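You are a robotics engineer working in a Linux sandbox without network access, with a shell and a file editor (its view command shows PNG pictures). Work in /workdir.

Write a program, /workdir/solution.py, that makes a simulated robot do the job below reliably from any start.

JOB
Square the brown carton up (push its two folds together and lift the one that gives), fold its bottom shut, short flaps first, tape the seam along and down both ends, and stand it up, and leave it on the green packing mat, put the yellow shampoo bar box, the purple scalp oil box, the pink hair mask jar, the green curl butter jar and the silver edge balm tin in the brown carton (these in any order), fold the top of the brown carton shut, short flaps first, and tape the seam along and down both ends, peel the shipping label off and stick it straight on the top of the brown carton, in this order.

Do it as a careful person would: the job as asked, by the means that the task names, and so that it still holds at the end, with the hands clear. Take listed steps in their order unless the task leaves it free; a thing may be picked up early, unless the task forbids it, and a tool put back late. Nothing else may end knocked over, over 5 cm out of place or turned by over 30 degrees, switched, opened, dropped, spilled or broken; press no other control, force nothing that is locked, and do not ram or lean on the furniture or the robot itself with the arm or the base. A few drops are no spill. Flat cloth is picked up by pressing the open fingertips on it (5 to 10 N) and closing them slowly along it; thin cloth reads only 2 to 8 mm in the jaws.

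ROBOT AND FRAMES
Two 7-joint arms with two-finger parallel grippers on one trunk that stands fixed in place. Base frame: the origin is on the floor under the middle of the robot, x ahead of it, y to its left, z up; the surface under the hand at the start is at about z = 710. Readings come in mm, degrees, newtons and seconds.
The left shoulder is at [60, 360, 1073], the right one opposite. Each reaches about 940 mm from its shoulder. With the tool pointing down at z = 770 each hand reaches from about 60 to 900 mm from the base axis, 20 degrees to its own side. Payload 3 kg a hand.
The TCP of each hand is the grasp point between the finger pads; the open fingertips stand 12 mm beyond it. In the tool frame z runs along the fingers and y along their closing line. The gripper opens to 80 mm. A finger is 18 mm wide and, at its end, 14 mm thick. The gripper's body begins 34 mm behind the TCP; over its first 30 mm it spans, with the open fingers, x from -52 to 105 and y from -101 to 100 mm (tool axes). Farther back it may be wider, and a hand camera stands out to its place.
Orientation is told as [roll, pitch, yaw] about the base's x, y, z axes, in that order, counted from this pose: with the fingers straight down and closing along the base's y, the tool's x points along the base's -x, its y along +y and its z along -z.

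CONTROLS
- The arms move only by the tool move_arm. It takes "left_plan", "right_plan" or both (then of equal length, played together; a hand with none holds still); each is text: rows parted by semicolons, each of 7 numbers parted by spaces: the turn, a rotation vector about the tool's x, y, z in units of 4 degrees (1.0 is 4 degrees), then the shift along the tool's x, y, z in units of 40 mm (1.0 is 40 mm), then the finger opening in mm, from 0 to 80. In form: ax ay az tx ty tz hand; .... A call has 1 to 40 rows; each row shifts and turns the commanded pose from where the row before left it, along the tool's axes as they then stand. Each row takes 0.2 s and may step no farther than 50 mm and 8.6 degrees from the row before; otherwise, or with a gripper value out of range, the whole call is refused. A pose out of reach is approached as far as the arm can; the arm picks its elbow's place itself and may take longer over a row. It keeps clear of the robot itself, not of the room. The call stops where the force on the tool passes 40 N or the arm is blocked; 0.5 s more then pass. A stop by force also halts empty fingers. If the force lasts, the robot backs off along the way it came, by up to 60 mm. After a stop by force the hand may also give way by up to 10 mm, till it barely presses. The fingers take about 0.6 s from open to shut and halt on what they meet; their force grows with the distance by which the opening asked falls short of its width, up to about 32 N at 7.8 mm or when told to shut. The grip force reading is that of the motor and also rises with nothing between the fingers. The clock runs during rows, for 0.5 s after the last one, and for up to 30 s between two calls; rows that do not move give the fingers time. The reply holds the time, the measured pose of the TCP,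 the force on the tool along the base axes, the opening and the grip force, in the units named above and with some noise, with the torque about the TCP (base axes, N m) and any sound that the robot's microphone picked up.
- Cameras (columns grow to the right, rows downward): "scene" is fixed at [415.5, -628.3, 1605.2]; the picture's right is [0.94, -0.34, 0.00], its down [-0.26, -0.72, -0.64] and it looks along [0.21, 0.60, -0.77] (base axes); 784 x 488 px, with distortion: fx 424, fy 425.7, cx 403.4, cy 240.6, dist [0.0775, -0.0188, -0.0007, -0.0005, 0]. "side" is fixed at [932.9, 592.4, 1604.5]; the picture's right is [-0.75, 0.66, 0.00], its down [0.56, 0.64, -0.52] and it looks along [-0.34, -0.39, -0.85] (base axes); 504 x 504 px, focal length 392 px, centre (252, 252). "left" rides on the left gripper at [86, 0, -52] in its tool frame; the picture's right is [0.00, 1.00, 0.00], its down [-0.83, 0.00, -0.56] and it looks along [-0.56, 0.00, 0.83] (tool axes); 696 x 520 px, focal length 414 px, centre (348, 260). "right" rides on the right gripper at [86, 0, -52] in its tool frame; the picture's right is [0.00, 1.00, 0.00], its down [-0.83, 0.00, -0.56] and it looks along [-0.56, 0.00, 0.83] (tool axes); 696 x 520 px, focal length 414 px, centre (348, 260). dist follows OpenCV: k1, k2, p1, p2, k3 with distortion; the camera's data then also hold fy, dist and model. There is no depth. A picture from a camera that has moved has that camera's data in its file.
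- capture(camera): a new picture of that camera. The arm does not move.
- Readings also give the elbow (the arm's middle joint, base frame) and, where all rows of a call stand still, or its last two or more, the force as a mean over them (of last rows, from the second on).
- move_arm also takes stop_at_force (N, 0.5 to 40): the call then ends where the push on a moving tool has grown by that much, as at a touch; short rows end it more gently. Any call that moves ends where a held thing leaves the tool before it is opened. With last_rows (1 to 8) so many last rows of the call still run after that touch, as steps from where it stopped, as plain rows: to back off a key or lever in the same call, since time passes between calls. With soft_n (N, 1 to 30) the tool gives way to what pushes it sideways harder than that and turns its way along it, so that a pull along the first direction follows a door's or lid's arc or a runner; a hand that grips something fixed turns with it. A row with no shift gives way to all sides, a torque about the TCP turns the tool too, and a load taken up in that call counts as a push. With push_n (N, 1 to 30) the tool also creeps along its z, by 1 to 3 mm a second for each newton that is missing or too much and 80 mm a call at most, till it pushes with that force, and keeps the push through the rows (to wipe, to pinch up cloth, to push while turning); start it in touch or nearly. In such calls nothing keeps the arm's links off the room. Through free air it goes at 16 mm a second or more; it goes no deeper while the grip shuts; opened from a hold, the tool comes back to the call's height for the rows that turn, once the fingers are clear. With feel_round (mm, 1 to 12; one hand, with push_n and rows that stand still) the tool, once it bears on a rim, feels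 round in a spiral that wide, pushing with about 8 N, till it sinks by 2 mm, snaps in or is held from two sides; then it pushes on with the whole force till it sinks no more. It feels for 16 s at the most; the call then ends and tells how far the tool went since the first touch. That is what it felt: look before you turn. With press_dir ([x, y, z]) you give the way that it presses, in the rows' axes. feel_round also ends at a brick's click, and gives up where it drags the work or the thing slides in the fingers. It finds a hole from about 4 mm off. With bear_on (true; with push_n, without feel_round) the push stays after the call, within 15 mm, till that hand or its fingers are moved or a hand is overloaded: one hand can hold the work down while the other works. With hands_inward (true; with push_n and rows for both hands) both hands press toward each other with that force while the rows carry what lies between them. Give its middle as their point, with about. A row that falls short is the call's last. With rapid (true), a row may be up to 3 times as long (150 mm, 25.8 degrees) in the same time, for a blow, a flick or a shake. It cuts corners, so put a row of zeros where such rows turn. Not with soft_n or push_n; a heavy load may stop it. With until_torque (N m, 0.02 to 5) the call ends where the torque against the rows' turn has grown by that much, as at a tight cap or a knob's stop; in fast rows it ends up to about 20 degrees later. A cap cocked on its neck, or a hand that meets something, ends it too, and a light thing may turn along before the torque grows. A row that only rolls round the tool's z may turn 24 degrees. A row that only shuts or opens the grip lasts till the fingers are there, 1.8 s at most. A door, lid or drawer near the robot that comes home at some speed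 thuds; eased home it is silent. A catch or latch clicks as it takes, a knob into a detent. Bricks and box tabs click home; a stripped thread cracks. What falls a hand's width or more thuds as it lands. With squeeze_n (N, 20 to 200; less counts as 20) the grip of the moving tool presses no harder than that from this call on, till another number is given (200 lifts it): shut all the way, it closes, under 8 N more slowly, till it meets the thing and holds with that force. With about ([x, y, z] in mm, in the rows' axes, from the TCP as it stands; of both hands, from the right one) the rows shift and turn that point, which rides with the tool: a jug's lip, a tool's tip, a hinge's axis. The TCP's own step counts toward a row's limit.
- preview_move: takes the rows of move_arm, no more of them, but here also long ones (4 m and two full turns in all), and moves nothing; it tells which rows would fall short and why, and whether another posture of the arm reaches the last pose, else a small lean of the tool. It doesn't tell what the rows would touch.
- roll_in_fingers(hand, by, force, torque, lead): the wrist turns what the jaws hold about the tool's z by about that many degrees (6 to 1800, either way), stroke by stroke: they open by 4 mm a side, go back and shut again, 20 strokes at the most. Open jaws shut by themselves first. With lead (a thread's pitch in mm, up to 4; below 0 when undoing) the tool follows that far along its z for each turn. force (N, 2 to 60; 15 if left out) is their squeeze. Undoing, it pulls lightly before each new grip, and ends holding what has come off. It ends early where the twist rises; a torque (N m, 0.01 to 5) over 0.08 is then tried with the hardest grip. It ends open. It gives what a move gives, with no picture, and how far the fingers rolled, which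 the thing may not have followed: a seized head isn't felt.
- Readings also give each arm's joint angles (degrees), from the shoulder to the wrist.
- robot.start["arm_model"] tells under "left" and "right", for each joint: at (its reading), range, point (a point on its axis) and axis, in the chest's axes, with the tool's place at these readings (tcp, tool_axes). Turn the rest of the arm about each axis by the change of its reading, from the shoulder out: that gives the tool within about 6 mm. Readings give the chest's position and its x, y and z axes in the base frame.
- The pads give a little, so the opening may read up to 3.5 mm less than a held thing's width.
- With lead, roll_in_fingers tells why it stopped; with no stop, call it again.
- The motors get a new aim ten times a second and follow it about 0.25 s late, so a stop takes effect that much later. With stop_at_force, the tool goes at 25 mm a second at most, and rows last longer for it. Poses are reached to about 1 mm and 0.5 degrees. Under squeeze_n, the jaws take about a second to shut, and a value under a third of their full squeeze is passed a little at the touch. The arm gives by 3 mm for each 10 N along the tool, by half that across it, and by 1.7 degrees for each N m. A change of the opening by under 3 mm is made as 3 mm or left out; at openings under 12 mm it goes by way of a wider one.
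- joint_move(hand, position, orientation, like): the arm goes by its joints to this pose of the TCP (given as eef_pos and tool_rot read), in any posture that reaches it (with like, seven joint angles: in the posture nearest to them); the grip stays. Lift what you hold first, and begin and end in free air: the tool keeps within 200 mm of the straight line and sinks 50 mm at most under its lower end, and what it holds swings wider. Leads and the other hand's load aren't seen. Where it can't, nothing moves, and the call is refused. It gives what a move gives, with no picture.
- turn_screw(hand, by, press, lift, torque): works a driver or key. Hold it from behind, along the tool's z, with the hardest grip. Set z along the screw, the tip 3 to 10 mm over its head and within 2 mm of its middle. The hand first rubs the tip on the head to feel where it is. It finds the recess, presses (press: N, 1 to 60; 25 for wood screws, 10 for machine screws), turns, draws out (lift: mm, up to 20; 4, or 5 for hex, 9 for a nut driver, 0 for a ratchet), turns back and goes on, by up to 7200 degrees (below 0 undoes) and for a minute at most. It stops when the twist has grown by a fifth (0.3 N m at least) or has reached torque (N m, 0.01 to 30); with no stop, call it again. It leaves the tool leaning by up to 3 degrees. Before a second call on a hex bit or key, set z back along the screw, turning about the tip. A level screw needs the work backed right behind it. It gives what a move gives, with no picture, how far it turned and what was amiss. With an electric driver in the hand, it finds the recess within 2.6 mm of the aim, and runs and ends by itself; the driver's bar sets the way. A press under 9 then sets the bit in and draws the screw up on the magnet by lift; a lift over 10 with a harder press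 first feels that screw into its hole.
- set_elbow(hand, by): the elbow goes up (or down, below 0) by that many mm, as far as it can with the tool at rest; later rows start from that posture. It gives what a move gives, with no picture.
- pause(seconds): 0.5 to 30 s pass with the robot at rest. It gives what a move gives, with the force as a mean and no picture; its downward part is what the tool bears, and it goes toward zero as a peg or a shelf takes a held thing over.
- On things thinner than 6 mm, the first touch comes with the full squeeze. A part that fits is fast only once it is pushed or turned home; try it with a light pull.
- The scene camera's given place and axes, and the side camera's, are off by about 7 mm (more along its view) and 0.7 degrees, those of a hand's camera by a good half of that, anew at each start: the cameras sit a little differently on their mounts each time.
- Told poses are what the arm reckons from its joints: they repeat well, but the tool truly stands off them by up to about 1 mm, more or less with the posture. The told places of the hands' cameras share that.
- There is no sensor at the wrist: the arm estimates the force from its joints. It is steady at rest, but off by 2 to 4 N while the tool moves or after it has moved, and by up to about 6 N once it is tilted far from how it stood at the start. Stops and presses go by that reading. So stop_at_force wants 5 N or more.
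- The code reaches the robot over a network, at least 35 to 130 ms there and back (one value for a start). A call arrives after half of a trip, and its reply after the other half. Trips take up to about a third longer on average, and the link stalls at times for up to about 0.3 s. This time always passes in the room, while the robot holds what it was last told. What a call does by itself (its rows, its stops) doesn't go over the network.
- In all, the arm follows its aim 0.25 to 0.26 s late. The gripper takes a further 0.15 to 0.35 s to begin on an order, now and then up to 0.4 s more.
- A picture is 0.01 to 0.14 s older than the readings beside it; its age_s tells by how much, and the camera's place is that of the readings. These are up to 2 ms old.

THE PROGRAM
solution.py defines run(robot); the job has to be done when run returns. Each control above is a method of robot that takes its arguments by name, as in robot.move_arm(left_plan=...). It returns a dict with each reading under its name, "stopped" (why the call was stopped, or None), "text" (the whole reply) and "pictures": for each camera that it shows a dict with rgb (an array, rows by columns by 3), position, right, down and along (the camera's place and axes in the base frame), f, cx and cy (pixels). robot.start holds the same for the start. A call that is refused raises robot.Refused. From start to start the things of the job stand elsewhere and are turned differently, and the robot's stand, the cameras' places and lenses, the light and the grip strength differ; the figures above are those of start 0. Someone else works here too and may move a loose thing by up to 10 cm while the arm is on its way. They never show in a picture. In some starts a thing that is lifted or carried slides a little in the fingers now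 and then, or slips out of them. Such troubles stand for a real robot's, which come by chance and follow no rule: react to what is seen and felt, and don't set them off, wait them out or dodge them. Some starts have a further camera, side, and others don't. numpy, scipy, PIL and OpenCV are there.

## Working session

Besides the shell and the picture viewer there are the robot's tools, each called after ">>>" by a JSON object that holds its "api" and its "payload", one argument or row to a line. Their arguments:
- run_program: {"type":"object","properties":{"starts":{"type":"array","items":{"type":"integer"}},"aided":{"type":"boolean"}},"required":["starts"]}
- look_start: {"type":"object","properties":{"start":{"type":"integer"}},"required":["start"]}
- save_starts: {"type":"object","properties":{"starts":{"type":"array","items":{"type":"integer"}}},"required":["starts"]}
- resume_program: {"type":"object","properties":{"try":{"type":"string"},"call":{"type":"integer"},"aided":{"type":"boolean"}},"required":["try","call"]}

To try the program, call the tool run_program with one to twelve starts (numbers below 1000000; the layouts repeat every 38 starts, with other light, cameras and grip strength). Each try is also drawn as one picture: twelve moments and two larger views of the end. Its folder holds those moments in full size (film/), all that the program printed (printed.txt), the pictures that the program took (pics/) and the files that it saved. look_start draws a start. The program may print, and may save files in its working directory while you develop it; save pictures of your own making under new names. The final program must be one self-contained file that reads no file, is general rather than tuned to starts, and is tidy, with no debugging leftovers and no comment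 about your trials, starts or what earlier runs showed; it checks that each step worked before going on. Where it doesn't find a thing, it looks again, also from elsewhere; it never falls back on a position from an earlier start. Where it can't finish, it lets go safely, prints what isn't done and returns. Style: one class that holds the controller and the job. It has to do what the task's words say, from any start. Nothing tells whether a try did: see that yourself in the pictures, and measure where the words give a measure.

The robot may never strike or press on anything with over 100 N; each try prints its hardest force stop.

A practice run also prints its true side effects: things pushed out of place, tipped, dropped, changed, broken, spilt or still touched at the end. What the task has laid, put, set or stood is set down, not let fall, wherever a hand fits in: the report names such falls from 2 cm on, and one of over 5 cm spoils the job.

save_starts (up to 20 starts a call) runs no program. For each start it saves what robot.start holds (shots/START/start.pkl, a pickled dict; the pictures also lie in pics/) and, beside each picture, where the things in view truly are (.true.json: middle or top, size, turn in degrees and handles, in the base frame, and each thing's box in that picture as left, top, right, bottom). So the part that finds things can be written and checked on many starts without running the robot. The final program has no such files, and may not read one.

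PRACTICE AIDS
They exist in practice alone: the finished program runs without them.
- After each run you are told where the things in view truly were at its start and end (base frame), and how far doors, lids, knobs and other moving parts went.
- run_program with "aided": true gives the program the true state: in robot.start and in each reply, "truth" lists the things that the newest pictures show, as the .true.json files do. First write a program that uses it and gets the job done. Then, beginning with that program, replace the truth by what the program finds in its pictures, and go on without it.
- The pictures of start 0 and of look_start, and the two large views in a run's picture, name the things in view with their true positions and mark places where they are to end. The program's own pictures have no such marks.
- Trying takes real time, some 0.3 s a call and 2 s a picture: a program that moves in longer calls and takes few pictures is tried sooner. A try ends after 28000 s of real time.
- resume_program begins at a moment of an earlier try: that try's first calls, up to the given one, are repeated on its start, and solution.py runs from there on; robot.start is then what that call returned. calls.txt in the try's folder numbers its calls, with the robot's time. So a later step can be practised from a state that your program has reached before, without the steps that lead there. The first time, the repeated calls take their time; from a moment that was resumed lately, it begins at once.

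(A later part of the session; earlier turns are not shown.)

```bash
cd /workdir; cat src/a_geo.py
```

```text
"""Erect, fill, tape and label a carton with two arms. Lengths are in mm, angles in degrees, forces in N."""
import contextlib
import itertools
import re
from types import SimpleNamespace

import cv2
import numpy as np
from scipy import ndimage
from scipy.optimize import least_squares
from scipy.spatial.transform import Rotation

HANDS = ('left', 'right')
SIDES = (1, -1)
DOWN = np.diag([-1.0, 1.0, -1.0, 1.0])
SHOULDER = np.array([60.0, 360.0, 1073.0])

TABLE, MAT = 710.0, 712.0
MAT_HALF = np.array([145.0, 200.0])

# The carton between its creases: half length, half width, wall height, flap length and board thickness.
LONG, WIDE, WALL, FLAP, BOARD = 105.0, 75.0, 101.0, 75.0, 3.5
FLAT_HALF = np.array([WALL / 2 + FLAP, LONG + WIDE])
FLUTE_PITCH = 7.6
# Height of the upper long creases over the mat, by which end is up.
CREASE = {'bottom': 176.7, 'top': 102.7}

# Its shapes: the end that is up, and how far its short and its long flaps are folded in.
FLAT, LYING = 'flat', 'lying'
TUBE, BOTTOM_SHORTS, BOTTOM_ROOF, BOTTOM_SHUT = (('bottom', *a) for a in ((0, 0), (90, 0), (90, 52), (90, 90)))
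UPRIGHT, SPREAD, OPEN_WIDE, TOP_SHORTS, TOP_ROOF, TOP_SHUT = (
    ('top', *a) for a in ((0, 0), (4, -12), (-82, -12), (62, -10), (90, 52), (90, 90)))

# Length, width (across the jaws) and height.
GOODS = {'silver tin': (50, 50, 28), 'yellow box': (68, 50, 30), 'pink jar': (52, 52, 42),
         'purple box': (90, 34, 34), 'green jar': (52, 52, 42)}
# Heights, from the middle, of the plainest edges that run round a jar and the tin.
RINGS = {'jar': (21, 7, -21), 'tin': (14, 1, -10)}
# Place along the carton, sideways tilt of the hand, and lowest height of the TCP.
SLOTS = {'silver tin': (-58, -15, 762), 'yellow box': (58, 15, 762), 'pink jar': (-3, -3, 762),
         'purple box': (-3, -3, 789), 'green jar': (56, 8, 785)}
RESTS_ON = {'purple box': 'pink jar', 'green jar': 'yellow box'}
LEAN = 13.0

inv = np.linalg.inv
norm = np.linalg.norm


def shift(x, y, z):
    T = np.eye(4)
    T[:3, 3] = x, y, z
    return T


def turn(axis, degrees):
    T = np.eye(4)
    T[:3, :3] = Rotation.from_euler(axis, degrees, degrees=True).as_matrix()
    return T


def rx(a):
    return turn('x', a)


def ry(a):
    return turn('y', a)


def rz(a):
    return turn('z', a)


def sind(a):
    return np.sin(np.radians(a))


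def cosd(a):
    return np.cos(np.radians(a))


def wrap(a, period=360):
    return (a + period / 2) % period - period / 2


def yaw_of(T):
    return np.degrees(np.arctan2(T[1, 0], T[0, 0]))


def facing(T, yaw):
    """This place of a thing with two like ends, or that place turned round: whichever is nearer to this yaw."""
    return T if abs(wrap(yaw_of(T) - yaw)) <= 90 else T @ rz(180)


def apart(A, B):
    return norm(A[:2, 3] - B[:2, 3])


def on_mat(x, y, yaw=0.0):
    return shift(x, y, MAT) @ rz(yaw)


def apply(T, points):
    return np.asarray(points, float) @ T[:3, :3].T + T[:3, 3]


def angle_between(A, B):
    return np.degrees(Rotation.from_matrix(A[:3, :3].T @ B[:3, :3]).magnitude())


def is_near(A, B):
    return norm(A[:3, 3] - B[:3, 3]) < 8 and angle_between(A, B) < 6


def blend(A, B, t):
    T = shift(*(A[:3, 3] * (1 - t) + B[:3, 3] * t))
    T[:3, :3] = A[:3, :3] @ Rotation.from_rotvec(t * Rotation.from_matrix(A[:3, :3].T @ B[:3, :3]).as_rotvec()).as_matrix()
    return T


def raised(T, dz):
    return shift(0, 0, dz) @ T


def edgewise(side, tilt=0.0):
    """Fingers side by side along x, camera outward, the hand leaning toward its own side."""
    return rx(-side * tilt) @ rz(-side * 90) @ DOWN


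def touch(point, normal, R):
    """The pose with orientation R whose leading fingertip edge lies on a surface at this point."""
    corner = min((R[:3, :3] @ [x, 0, 12] for x in (-9, 9)), key=lambda c: c @ normal)
    return shift(*(np.asarray(point, float) - corner)) @ R


def outer_face(frame, side, half, angle, radius, tilt, gap=0.0, along=0.0):
    """Fingertips on the outside of a flap that hinges at y = side * half and is folded in by this angle."""
    normal = np.array([0, cosd(angle), sind(angle)])
    point = np.array([along, half - radius * sind(angle), radius * cosd(angle)]) + (BOARD + gap) * normal
    return frame @ rz(90 - 90 * side) @ touch(point, normal, edgewise(1, tilt))


def inner_face(frame, side, angle, gap=0.0, radius=55.0):
    """Fingertips on the inside of a short flap that is bent outward by this angle."""
    normal = np.array([0, -cosd(angle), sind(angle)])
    point = np.array([0, LONG + radius * sind(angle), radius * cosd(angle)]) + gap * normal
    return frame @ rz(90 - 90 * side) @ touch(point, normal, edgewise(1, max(angle - 90, 0) / 3))


def short_push(frame, side, angle, gap=0.0, radius=42.0):
    """One finger on a short flap, the other outside the wall, so that the flap can go deep into the carton."""
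    y = LONG - radius * sind(angle) + (BOARD + gap) * cosd(angle)
    z = radius * cosd(angle) + (BOARD + gap) * sind(angle)
    return frame @ shift(22, side * y, z) @ rx(-side * 5) @ shift(0, side * (54 if angle < 85 else 42), 12) @ DOWN


def long_pinch(frame, side, height=62.0, spread=0.0):
    """The jaws over a long flap that is bent outward by spread."""
    return frame @ rz(90 - 90 * side) @ shift(-55, WIDE + BOARD / 2, 0) @ rx(-spread) @ shift(0, 0, height) @ DOWN


def lower_tip(frame, x, z, opening=0.0, slope=70.0):
    """The right hand sloping down along the frame's x, with the tip of its lower finger at this place."""
    return frame @ shift(x, 0, z) @ ry(slope - 90) @ shift(opening / 2, 0, 12) @ edgewise(-1)


def grasp(place, yaw, lean, tilt):
    return shift(*place[:3, 3]) @ rz(yaw) @ ry(lean) @ rx(tilt) @ DOWN


def shoulder_of(hand):
    return SHOULDER[:2] * [1, SIDES[HANDS.index(hand)]]


def bearing_of(hand, place):
    x, y = place[:2, 3] - shoulder_of(hand)
    return float(np.degrees(np.arctan2(y, x)))


def wrist_allows(place, yaw):
    """Whether the left hand can turn to this yaw there."""
    return -195 < yaw - bearing_of('left', place) < 105


def balls_at(T, balls):
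    """Balls are rows of x, y, z and radius."""
    balls = np.array(balls, float)
    return np.c_[apply(T, balls[:, :3]), balls[:, 3]]


def hand_balls(T, opening):
    balls = [(0, s * (opening / 2 + y), z, r) for s in SIDES for y, z, r in ((7, 4, 9), (8, -9, 10), (12, -22, 12))]
    balls += [(0, y, z, 22) for y in np.linspace(-81, 81, 7) for z in (-54, -92)]
    balls += [(-38, 0, -63, 18), (93, 0, -66, 21), (55, 0, -85, 14), (0, 0, -135, 46), (0, 0, -175, 48), (0, 0, -215, 52)]
    return balls_at(T, balls)


def arm_balls(T, opening=80):
    """Rough balls around the left hand, its wrist and its forearm; None when out of reach."""
    axis = T[:3, 2]
    wrist = T[:3, 3] - 207 * axis
    out = wrist - SHOULDER
    out -= axis * (out @ axis)
    joint = wrist - 88 * out / norm(out)
    line = joint - SHOULDER
    reach = norm(line)
    if not 260 < reach < 716:
        return None
    line /= reach
    up = np.array([0, 0, 1.0]) - line * line[2]
    ahead = (reach ** 2 + 327 ** 2 - 393 ** 2) / (2 * reach)
    elbow = SHOULDER + ahead * line + np.sqrt(327 ** 2 - ahead ** 2) * up / norm(up)
    if (joint - elbow) @ axis < -0.35 * 393:
        return None
    arm = [np.r_[joint + t * (elbow - joint), 64] for t in (0, 0.2, 0.4, 0.6)] + [np.r_[(joint + wrist) / 2, 56]]
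    return np.vstack([hand_balls(T, opening), arm])


def clearance(balls, frame, half):
    """Least distance from the balls to the box with this middle and these half sizes."""
    d = np.abs(apply(inv(frame), balls[:, :3])) - half
    return (norm(np.maximum(d, 0), axis=1) + np.minimum(d.max(1), 0) - balls[:, 3]).min()


# The tape gun in its own frame (lying, x from the handle to the roller), and that frame when it stands on its roller.
# The hand leans back until the handle lies against its camera, so that the gun cannot droop in the jaws.
GUN_HANDLE = shift(-39, -17, 0)
GUN_GRIP = GUN_HANDLE @ DOWN @ ry(-17.5)
GUN_ROLLER = np.array([142.0, -52.0, 0.0])
GUN_BALLS = ([(x, -17, 0, 18) for x in range(-138, -20, 28)] + [(142, -52, z, 13) for z in (-18, 0, 18)] + [(100, -20, 0, 32)]
             + [(35 + 28 * cosd(a), 9 + 28 * sind(a), 0, 34) for a in range(0, 360, 45)])
GUN_UPRIGHT = np.array([[0, -1, 0, 0], [0, 0, 1, 0], [-1, 0, 0, 0], [0, 0, 0, 1.0]])

FEEDER_MIDDLE = np.array([26.0, 0.0])
FEEDER_TOP = 785.0


def taping(seam, u, z, lean=0.0, roller=GUN_ROLLER):
    """The right hand with the gun's roller at u along the seam, which runs toward the robot, and z above it."""
    slew = np.clip(0.05 * seam[1, 3], 0, 3) * np.clip(u / LONG, -1, 1)
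    return seam @ shift(u, 0, z) @ rz(slew) @ GUN_UPRIGHT @ rz(lean) @ shift(*-roller) @ GUN_GRIP
```

```bash
cd /workdir; sed -n 1,520p src/c_job.py
```

```text
class Packer:
    """The arm controller and the packing job. A step that fails raises RuntimeError."""

    def __init__(self, robot):
        self.robot = robot
        self.now = robot.start
        self.aim = {h: self.tool(h) for h in HANDS}
        self.jaws = {h: 80.0 for h in HANDS}
        self.sounds = []
        self.way_back = {}
        self.mounts = {h: np.eye(4) for h in HANDS}
        self.mat_views, self.views = [], []
        self.mat = self.carton = self.shape = self.gun = self.gun_home = self.label = None
        self.skew = 0.0
        self.goods, self.sizes = {}, dict(GOODS)
        self.handled, self.packed, self.vacated, self.missed = [], [], [], []

    # ------------------------------------------------------------------ controller

    def tool(self, hand):
        roll, pitch, yaw = self.now[hand + '_tool_rot']
        return shift(*self.now[hand + '_eef_pos']) @ rz(yaw) @ ry(pitch) @ rx(roll) @ DOWN

    def force(self, hand):
        return np.array(self.now[hand + '_force'])

    def moment(self, hand):
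        return np.array(self.now[hand + '_moment'])

    def opening(self, hand):
        return self.now[hand + '_opening']

    def note(self, reply):
        self.now = {**self.now, **reply}
        for line in reply['text'].splitlines():
            if line.startswith('heard:'):
                self.sounds += line[6:].replace(',', ' ').split()

    def move(self, left=None, right=None, jaws=None, step=45.0, swing=8.0, rest=0, jolts=2, **options):
        """Take the hands in step through these poses. False if the motion was stopped or fell short."""
        paths = {h: [p] if isinstance(p, np.ndarray) else list(p) for h, p in zip(HANDS, (left, right)) if p is not None}
        self.jaws.update(jaws or {})
        for h in jaws or {}:
            paths.setdefault(h, [self.aim[h]])
        poses = {h: [self.aim[h]] for h in paths}
        for k in range(max(map(len, paths.values()))):
            legs = {h: (poses[h][-1], p[min(k, len(p) - 1)]) for h, p in paths.items()}
            rows = max(max(norm(a[:3, 3] - b[:3, 3]) / step, angle_between(a, b) / swing, 0.5) for a, b in legs.values())
            rows = int(np.ceil(rows))
            for h, (a, b) in legs.items():
                poses[h] += [blend(a, b, (i + 1) / rows) for i in range(rows)]
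        for p in poses.values():
            p += [p[-1]] * rest
            count = len(p) - 1
        for first in range(0, count, 40):
            last = min(first + 40, count)
            plans = {h + '_plan': '; '.join(self.row(p[i], p[i + 1], self.jaws[h]) for i in range(first, last))
                     for h, p in poses.items()}
            self.note(self.robot.move_arm(**plans, **options))
            arrived = True
            for h, p in poses.items():
                gap = norm(self.tool(h)[:3, 3] - p[last][:3, 3])
                lost = self.now['stopped'] or 'short' in self.now['text'] or gap > 12 + 0.6 * norm(self.force(h))
                close = is_near(self.tool(h), p[last]) and not self.now['stopped']
                if lost:
                    p[last] = self.tool(h)
                self.aim[h] = p[last]
                arrived = arrived and (close or not lost)
            jolt = re.search(r'row (\d+).*passed its limit', self.now['stopped'] or '')
            if jolt and jolts and step <= 12:
                # Meeting something hard stops even a slow move that is meant to touch it: go on at half the speed.
                remainder = {h: p[first + max(int(jolt.group(1)) - 1, 1):] for h, p in poses.items()}
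                return self.move(**remainder, step=step / 2, swing=swing / 2, jolts=jolts - 1, **options)
            if not arrived:
                return False
        return True

    @staticmethod
    def row(a, b, opening):
        d = inv(a) @ b
        values = np.r_[np.degrees(Rotation.from_matrix(d[:3, :3]).as_rotvec()) / 4, d[:3, 3] / 40, opening]
        return ' '.join('%.6f' % v for v in values)

    def go(self, left=None, right=None, **options):
        if not self.move(left, right, **options):
            raise RuntimeError('a hand did not get where it was sent (%s)' % (self.now['stopped'] or 'out of reach'))

    def pair(self, pose, values=None, opening=None, **options):
        """Both hands to pose(side), or through pose(side, value) for each value."""
        paths = [pose(s) if values is None else [pose(s, v) for v in values] for s in SIDES]
        self.go(*paths, jaws=None if opening is None else dict.fromkeys(HANDS, opening), **options)

    def wait(self, seconds):
        self.note(self.robot.pause(seconds=seconds))

    def bear_down(self, hand, pose, z, push, step=10):
        """Go to pose(z), then on up or down until the hand presses about this hard. Returns that z."""
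        free = self.force(hand)[2]
        self.go(**{hand: pose(z)}, step=step, rest=2)
        for _ in range(3):
            missing = push - (self.force(hand)[2] - free)
            if abs(missing) < 0.25 * push:
                return z
            z -= np.clip(0.3 * missing, -4, 4)
            self.go(**{hand: pose(z)}, step=4, rest=2)
        if self.force(hand)[2] - free < 0.4 * push:
            raise RuntimeError('the %s hand found nothing to press on' % hand)
        return z

    def lift(self, height, hands=HANDS):
        """Straight up, until the TCPs are at least this high."""
        low = {h: raised(self.aim[h], height - self.aim[h][2, 3]) for h in hands if self.aim[h][2, 3] < height - 2}
        if low:
            self.move(**low)

    def travel(self, left=None, right=None, drift=50, **options):
        """Through free air to these poses. An arm that falls short, or whose elbow has drifted, goes on by its joints."""
        self.move(left, right, **options)
        for hand, side, T in zip(HANDS, SIDES, (left, right)):
            joints = self.now[hand + '_joint angles']
            if T is None or (is_near(self.aim[hand], T) and abs(joints[0]) < 50 and abs(joints[2]) < drift):
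                continue
            angles = Rotation.from_matrix((T @ DOWN)[:3, :3]).as_euler('xyz', degrees=True).tolist()
            bearing = bearing_of(hand, T @ shift(0, 0, -207))
            upright = [-side * bearing, 15, 0, 110, 0, 55, wrap(side * (angles[2] - bearing) + 45) - 45]
            with contextlib.suppress(self.robot.Refused):
                self.note(self.robot.joint_move(hand=hand, position=T[:3, 3].tolist(), orientation=angles, like=upright))
                self.aim[hand] = self.tool(hand)

    def raise_elbow(self, hand):
        """An elbow that has swung far down would bring the forearm down on the work."""
        sunk = SHOULDER[2] + 300 - self.now[hand + '_elbow'][2]
        if sunk > 50:
            with contextlib.suppress(self.robot.Refused):
                self.note(self.robot.set_elbow(hand=hand, by=sunk))

    def set_down(self, hand, depth):
        """Lower what the hand holds until something bears it."""
        self.move(**{hand: raised(self.aim[hand], -depth)}, step=4, stop_at_force=5)

    def holds(self, hand):
        return self.jaws[hand] == 0 and self.opening(hand) > 1.5

    def put_down(self, hand, above, grip):
        """By way of the poses above, set what the hand holds down in this grasp and let go of it."""
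        self.way_back.pop(hand, None)
        self.go(**{hand: [*above, raised(grip, 22)]}, step=25)
        self.move(**{hand: raised(grip, -4)}, step=5, stop_at_force=5)
        self.go(jaws={hand: min(self.opening(hand) + 30, 80)}, rest=1)
        self.go(**{hand: [raised(grip, 45), above[-1]]})

    def draw_clear(self):
        """After trouble: put back or set down what the hands hold, open them and take them up."""
        self.wait(1)
        for hand in filter(self.holds, HANDS):
            if hand in self.way_back:
                with contextlib.suppress(RuntimeError):
                    self.way_back[hand]()
            if self.holds(hand):
                self.set_down(hand, self.aim[hand][2, 3] - TABLE)
        self.way_back.clear()
        self.move(jaws={h: max(self.jaws[h], min(self.opening(h) + 30, 80)) for h in HANDS}, rest=1)
        self.move(*[self.aim[h] @ shift(0, 0, -30) for h in HANDS], step=15)
        self.lift(990)

    def until(self, done, action, tries=3):
        """Do a step and check it. While it is not done, do it again."""
        trouble = 'it did not come out as it should'
        for _ in range(tries):
            try:
                action()
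            except RuntimeError as error:
                trouble = error
                self.draw_clear()
            if done():
                return
        raise RuntimeError(trouble)

    @staticmethod
    def parking(side):
        return shift(480, side * 400, 1030) @ edgewise(side)

    def viewpoint(self, side, aside=0.0):
        """Beside the carton, with the camera on the line where it meets the mat."""
        x, y = self.carton[:2, 3]
        return shift(min(x - 30, 640) + aside, y + side * 235, 1030) @ edgewise(side, 14)

    def step_back(self, aside=0.0):
        self.lift(990)
        self.travel(*[self.viewpoint(s, aside) for s in SIDES], jaws=dict.fromkeys(HANDS, 80), rest=1)

    def spot(self, kind):
        """Where the carton is worked on: on the mat, as near as both arms need it."""
        x, y = self.mat
        if kind == 'flat':
            return on_mat(min(x - 5, max(x - 45, 640), 690), y)
        if kind == 'tube':
            return on_mat(min(x - 10, max(x - 60, 630), 680), np.clip(60, y - 60, y + 60), 90)
        if kind == 'across':
            return on_mat(min(x - 10, max(x - 60, 650), 695), y - 60, 90)
        x, y = min(x + 10, max(x - 50, 640), 665), max(y - 80, min(y - 20, -60))
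        place = on_mat(x, y, 1 - np.clip(0.12 * (x - 640) + 0.02 * y, 0, 6))
        # Folding the long flaps of the top one after the other turns the carton a little to the left.
        return place @ shift(0, -6, 0) @ rz(-5) if self.shape[0] == 'top' else place

    # ------------------------------------------------------------------ looking

    def picture(self, hand):
        view = read_picture(self.robot.capture(camera=hand)['pictures'][hand], hand)
        view.pose = view.told @ self.mounts[hand]
        return view

    def look_from(self, hand, pose, **options):
        self.lift(pose[2, 3] - 60, [hand])
        self.travel(**{hand: pose}, jaws={hand: 80}, rest=1, **options)
        return self.picture(hand)

    def look_down(self, hand, spot):
        """A picture from over this spot, or from as near to that as the arm gets with ease."""
        shoulder = shoulder_of(hand)
        out = np.asarray(spot) - [30, 0] - shoulder
        place = shoulder + out * np.clip(norm(out), 330, 700) / norm(out)
        return self.look_from(hand, shift(*place, 985) @ ry(16) @ DOWN, drift=15)

    def tune_cameras(self, views):
        """Add these views to those in which the edges of the mat tell how the cameras sit on the hands."""
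        self.mat_views += [(v, placed(self.carton, carton_parts(self.shape))) for v in views]
        for _ in range(2):
            sightings = [(v.hand, v.told, mat_edges(v, self.mat, parts)) for v, parts in self.mat_views]
            self.mat, self.mounts = calibrate(sightings, self.mat)
            for view, _ in self.mat_views:
                view.pose = view.told @ self.mounts[view.hand]

    def survey(self):
        """Find the mat, the flat carton, the label and the tape gun."""
        views = []
        for x in (470, 600):
            outer = [shift(x, y, 1090) @ ry(14) @ DOWN for y in (430, -370)]
            for hand, y in zip(HANDS, (130, -30)):
                self.travel(*outer, rest=1)
                views += [self.picture(hand), self.look_from(hand, shift(x, y, 1090) @ ry(14) @ DOWN)]
            self.mat = find_mat(views)
            marks, self.carton = (0, None) if self.mat is None else find_flat(views, self.mat)
            if marks > 0.8:
                break
        if self.carton is None:
            raise RuntimeError('the mat is nowhere to be seen')
        self.shape = FLAT
        self.tune_cameras(views)
        self.carton = find_flat(views, self.mat)[1]
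        self.travel(self.parking(1))
        self.see_gun()
        self.see_label()

    def see_carton(self, *shapes):
        """Find the carton from both sides, in the shape it had or in one of these. Returns the shape that fits best."""
        shapes = shapes or (self.shape,)
        for aside in (0, -70, 40):
            self.step_back(aside)
            self.views = [self.picture(h) for h in HANDS]
            near = [self.carton]
            far = [on_mat(*(self.mat + d), yaw_of(self.carton) + a) for d in ((0, 0), (-80, 90), (-80, -90)) for a in (0, 45, 90, -45)]
            for starts in (near, near + far):
                fits = [(*fit_carton(self.views, self.mat, shape, starts), shape) for shape in shapes]
                misfit, place, skew, shape = min(fits, key=lambda fit: fit[0])
                if misfit < (0.045 if starts is near else 0.075):
                    self.carton, self.skew, self.shape = place, skew, shape
                    if len(self.mat_views) < 16:
                        self.tune_cameras(self.views)
                        _, self.carton, self.skew = fit_carton(self.views, self.mat, shape, [place])
                    if shape != FLAT:
                        self.carton = facing(self.carton, 45 if shape != LYING else 0)
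                    return shape
        raise RuntimeError('the carton is not to be seen as it should be')

    def follow_carton(self):
        """Note how far the carton has moved since it was last seen, by the right camera, which still faces it."""
        was, now = (fit_carton([view], self.mat, self.shape, [self.carton]) for view in (self.views[1], self.picture('right')))
        if now[0] > was[0] + 0.03:
            raise RuntimeError('the carton is no longer where it was')
        if apart(now[1], was[1]) > 3 or angle_between(now[1], was[1]) > 2:
            self.carton = now[1] @ inv(was[1]) @ self.carton

    def flaps_are(self, shape, before):
        """Whether both of the flaps in which these shapes differ, and which face the cameras, lie as in the first."""
        self.see_carton(shape, before)
        axis = int(abs(wrap(yaw_of(self.carton), 180)) < 45)
        marks = [[flutes(self.views, self.carton, self.skew, s[0], axis, side, s[1 + axis]) for s in (shape, before)] for side in SIDES]
        self.shape = shape if all(1.2 * now > was for now, was in marks) else before
        return self.shape == shape

    def seek(self, hand, name, find, last, spots, least=1):
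        """Look at a thing from above, and from other sides if that leaves doubt. If it is not where it was, try these spots."""
        for spot in ([] if last is None else [last[:2, 3]]) + spots:
            views = [self.look_down(hand, spot)]
            found = [find(views, spot)]
            if found[0][0] < 0.3:
                continue
            middle = found[0][1][:2, 3]
            if norm(middle - spot) > 60:
                views, found = [], []
            for aside in ((0, 0), (-20, 70), (-60, -50))[len(views):]:
                if len(views) >= least and found[-1][0] > 0.78:
                    break
                views.append(self.look_down(hand, middle + aside))
                found.append(find(views, middle))
            best = max(found[least - 1:], key=lambda f: f[0])
            if best[0] > 0.58:
                return best[1:]
        raise RuntimeError('the %s is nowhere to be seen' % name)

    def beside_mat(self, side, *distances):
        return [np.array([x, self.mat[1] + side * d]) for d in distances for x in (650, 480, 800)]

    def see_gun(self):
        self.gun, = self.seek('right', 'tape gun', find_gun, self.gun, self.beside_mat(-1, 300, 480, 100), 1 + (self.gun is not None))

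    def see_label(self):
        self.label, = self.seek('right', 'label', lambda views, spot: find_label(views[-1], spot), self.label, self.beside_mat(-1, 450, 300))

    def see_good(self, name):
        """Find this one of the goods, and note the others that show beside it."""
        def find(views, spot):
            found = {n: find_good(views[-1], n, spot, n == name and tumbled) for n in GOODS if n not in self.packed}
            for n, (score, place, size) in found.items():
                if score > 0.7:
                    self.goods[n], self.sizes[n] = place, size
            return found[name]

        tumbled = name in self.handled
        place, self.sizes[name] = self.seek('left', name, find, self.goods.get(name), self.beside_mat(1, 330, 150, 520, -20))
        self.goods[name] = raised(place, (MAT - TABLE) * (np.abs(place[:2, 3] - self.mat) < MAT_HALF).all())

    # ------------------------------------------------------------------ erecting

    def plan_drag(self, end):
        """Where the two hands press on the flat carton: over the mat if they can, and within easy reach."""
        carry = end @ inv(self.carton)
        stroke = yaw_of(carry)
        tips = np.array([(x, y, 0) for x in (-28, 28) for y in (-100, 100)])
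        best, most = None, -np.inf
        for x, y, skew in itertools.product(range(-60, 61, 15), range(-120, 121, 15), (0, -15, 15, -30, 30)):
            start = on_mat(*apply(self.carton, [x, y, 0])[:2], skew - stroke / 2)
            if np.any(np.abs(apply(inv(self.carton) @ start, tips)[:, :2]) > FLAT_HALF - 6):
                continue
            on = (MAT_HALF - np.abs(apply(start, tips)[:, :2] - self.mat)).min()
            reach = [norm(apply(T, [0, side * 92, 0])[:2] - SHOULDER[:2] * [1, side]) for T in (start, carry @ start) for side in SIDES]
            score = min(on, 5) - 0.05 * np.hypot(x, y) - 0.15 * abs(skew) - max(max(reach) - 745, 0) - max(400 - min(reach), 0)
            if score > most:
                best, most = start, score
        return best, carry @ best

    def align_flat(self):
        """Drag the flat carton, pressed by both hands, until its folds lie left and right and its bottom faces us."""
        def press(side, frame, height):
            return frame @ shift(0, side * 92, height + 12) @ edgewise(side, 4)

        goal = self.spot('flat')
        for _ in range(8):
            self.see_carton(FLAT)
            self.carton = settle_flat(self.views, self.mat, self.carton)
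            if flat_marks(self.views, self.carton) < 0.9:
                self.carton = find_flat(self.views, self.mat)[1]
            error, away = wrap(-yaw_of(self.carton)), norm(self.carton[:2, 3] - goal[:2, 3])
            if abs(error) < 6 and away < 18:
                return
            target = goal @ rz(error / np.ceil(max(abs(error), 1) / 62) - error)
            start, end = self.plan_drag(target)
            self.pair(lambda s: press(s, start, 60), opening=30)
            self.pair(lambda s: press(s, start, 16), step=20)
            self.pair(lambda s: press(s, start, 7), step=4, rest=2)
            heights = {s: 7 + np.clip((self.force(h)[2] - 14) * 0.3, -4, 4) for s, h in zip(SIDES, HANDS)}
            self.pair(lambda s, t: press(s, blend(start, end, t), heights[s]), np.linspace(0, 1, 7), step=12, swing=4)
            self.pair(lambda s: press(s, end, 60), step=25)
            self.carton = target
        raise RuntimeError('the flat carton would not come into line')

    def square_up(self):
        """Push the folds together, lift the right one, and lean the tube past square so that it springs back to square."""
        base = self.carton @ shift(0, WIDE, 0)

        def tip(side, y, z, tilt=0.0, up=0.0):
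            return base @ shift(0, y, z) @ rx(-side * tilt) @ shift(0, side * 9, 12 - up) @ edgewise(side)

        def folds(side, push, rise=0.0):
            # Both hands lean left, so that they bear on the long walls and the short walls are free to swing out.
            return tip(1, LONG - push, 1.5, 8) if side > 0 else tip(-1, -LONG - 2 * WIDE + push + rise / 28, 1 + rise, -8)

        def creases(side, row):
            angle, rock, push, tilts = row[0], row[1], row[2], row[3:]
            gap = BOARD * sind(min(angle, 90)) - push
            foot = -LONG - (108 if push < 0 else np.interp(angle, [32, 130], [0, 108]))
            if side > 0:
                return tip(1, foot + 2 * LONG * cosd(rock) + gap, BOARD + 2 * LONG * sind(rock), tilts[0], 3 + min(rock, 4))
            return tip(-1, foot - 2 * WIDE * cosd(angle - rock) - gap, BOARD + 2 * WIDE * sind(angle - rock), tilts[1], 3)

        self.pair(lambda s: raised(folds(s, -9), 35), opening=40)
        self.pair(lambda s: folds(s, -8), step=10)
        self.pair(lambda s: folds(s, 4), step=2)
        self.pair(lambda s, v: folds(s, *v), [(7, 28), (14, 28)], step=4, rest=1)
        self.pair(creases, [(15, 0, 7, 4, -5), (22, 0, 3, 0, 0), (32, 0, 1, 0, 0)], step=6, rest=1)
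        if norm(self.tool('left')[:3, 3] - self.tool('right')[:3, 3]) > 373:
            self.pair(lambda s, v: folds(s, *v), [(4, 28), (4, 0), (-9, 0)], step=6)
            raise RuntimeError('the folds did not give')
        self.pair(creases, [(45, 6, 1, 5, 0), (60, 15, 1, 10, 0), (75, 25, 0, 15, 0), (90, 35, 0, 20, 0), (100, 40, 0, 24, 0),
                            (110, 45, 0, 28, 0), (120, 50, 0, 32, 0), (130, 55, 0, 36, 10), (134, 57, 0, 38, 14)], step=8)
        self.wait(4)
        self.pair(creases, [(125, 50, -1, 36, 5), (115, 42, -1, 34, 0), (108, 34, -1, 34, 0), (102, 26, -1, 34, 0),
                            (97, 18, -2, 34, 0), (93, 11, -3, 34, 0), (90, 6, -4, 34, 0)], step=9)
        self.go(shift(0, 8, 4) @ self.aim['left'], shift(0, -15, 8) @ self.aim['right'], step=5)
        self.go(shift(0, 20, 80) @ self.aim['left'], shift(0, -50, 40) @ self.aim['right'])
        self.carton = base @ shift(0, -123, 0)

    def pinch_flap(self, hand):
        self.go(jaws={hand: 0}, rest=2)
        if not 1.5 < self.opening(hand) < 8:
            raise RuntimeError('the %s hand missed the flap' % hand)

    def stand_bottom_up(self):
        """Take the lying tube by its upper bottom flap and stand it on its top flaps."""
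        middle = self.carton @ shift(0, 0, WIDE + BOARD)
        grip = shift(-108, -4, WIDE + BOARD / 2) @ rz(20) @ ry(-90) @ rz(-90) @ DOWN
        goal = self.spot('tube')
        self.go(middle @ shift(-50, 0, 80) @ grip, self.parking(-1), jaws={'left': 50})
        self.go([middle @ shift(-50, 0, 0) @ grip, middle @ grip], step=20)
        self.pinch_flap('left')
        path = []
        for angle, height in ((0, 90), (15, 125), (30, 150), (45, 158), (60, 160), (75, 152), (90, 137)):
            frame = blend(middle, goal @ rz(-90), angle / 90)
            frame[2, 3] = MAT + height
            path.append(frame @ ry(angle) @ grip)
        self.go(path, step=20, swing=5)
        self.set_down('left', 18)
        self.go(jaws={'left': 40}, rest=1)
        self.go([raised(self.aim['left'], 40), shift(-50, 20, 60) @ self.aim['left']])
        self.carton = goal
        self.travel(shift(-30, 90, 70) @ self.parking(1))

    def erect(self):
        if self.shape == FLAT:
            self.align_flat()
            self.square_up()
        else:
            self.stand_bottom_up()

    def fold_shorts(self):
        """Crease both short flaps as far in as they go, so that they stay down."""
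        end = self.shape[0]
        frame = self.carton @ rz(-90) @ shift(0, 0, CREASE[end] - 4)
        deepest = {1: 158, -1: 158} if end == 'bottom' else {1: 108, -1: 135}
        angles = [0, 15, 30, 50, 70, 84, 90] + list(np.linspace(100, deepest[-1], 7))
        self.pair(lambda s: raised(short_push(frame, s, -12, 14), 90), opening=80)
        self.pair(lambda s: short_push(frame, s, -12, 14), step=25)
        self.pair(lambda s, a: short_push(frame, s, min(a, deepest[s])), angles, step=12)
        self.wait(4 if end == 'bottom' else 15)
        self.pair(lambda s, a: short_push(frame, s, min(a, deepest[s])), angles[-2:1:-1], step=15)
        self.pair(lambda s: raised(short_push(frame, s, 30), 80))

    def pinch_longs(self, spread):
        """Each hand takes one long flap. Returns the frame of the creases."""
        self.carton = facing(self.carton, 135)
        frame = self.carton @ shift(0, 0, CREASE[self.shape[0]])
        self.pair(lambda s: long_pinch(frame, -s, 130, spread), opening=50)
        self.pair(lambda s: long_pinch(frame, -s, 62, spread), step=25)
        self.go(jaws=dict.fromkeys(HANDS, 0), rest=1)
        if not all(1.5 < self.opening(h) < 8 for h in HANDS):
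            raise RuntimeError('the hands missed the long flaps')

    def swivel(self, kind, spreads):
        """Slide and turn the carton, held by both long flaps, to this spot on the mat."""
        goal, height = facing(self.spot(kind), 135), CREASE[self.shape[0]]
        self.pair(lambda s, t: long_pinch(raised(blend(self.carton, goal, t), height), -s, 62, np.interp(t, [0, 1], spreads)),
                  np.linspace(0, 1, 13)[1:])
        self.carton = goal

    def let_go_of_longs(self):
        self.go(jaws=dict.fromkeys(HANDS, 44))
        self.go(*[self.aim[h] @ shift(0, 0, -70) for h in HANDS])

    def stands(self, kind):
        goal = self.spot(kind)
        return apart(self.carton, goal) < 35 and abs(wrap(yaw_of(self.carton) - yaw_of(goal), 180)) < 14

    def bring_to(self, kind):
        """Turn the open carton to this spot, unless it stands there."""
        def carry():
            self.pinch_longs(spread)
            self.swivel(kind, (spread, 0.0))
            self.let_go_of_longs()

        spread = 8.0 * (self.shape[2] < 0)
        if not self.stands(kind):
            self.until(lambda: self.see_carton() and self.stands(kind), carry)

    def fold_longs(self):
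        """Crease the long flaps down onto the short ones. They spring back to a roof."""
        end = self.shape[0]
        frame = self.carton @ shift(0, 0, CREASE[end])
        angles = [-10, 0, 10, 20, 30, 45, 60, 75, 85, 92, 98]

        def push(side, angle, gap=0.0):
            if end == 'bottom':
                return outer_face(frame, side, WIDE, angle, 52 - angle / 12, 25, gap)
            return outer_face(frame, side, WIDE, angle, 62 - angle / 8, 35, gap, -35)

        def hold(z):
            return frame @ shift(-7, 33, z) @ rx(-12) @ shift(0, 0, 12) @ edgewise(1)

        if end == 'bottom':
            self.pair(lambda s: raised(push(s, -10, 12), 70), opening=80)
            self.pair(lambda s: push(s, -10, 12))
            self.pair(push, angles[:5], step=12)
            if max(norm(self.force(h)) for h in HANDS) > 22:
                raise RuntimeError('the long flaps jam on the short ones')
            self.pair(push, angles[5:], step=12)
        else:
            # Over the goods the short flaps do not stay flat, so one hand holds them until a long flap covers them.
            self.go(hold(110), raised(push(-1, -15, 15), 70), jaws=dict.fromkeys(HANDS, 80))
            self.go(hold(50), push(-1, -15, 15))
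```

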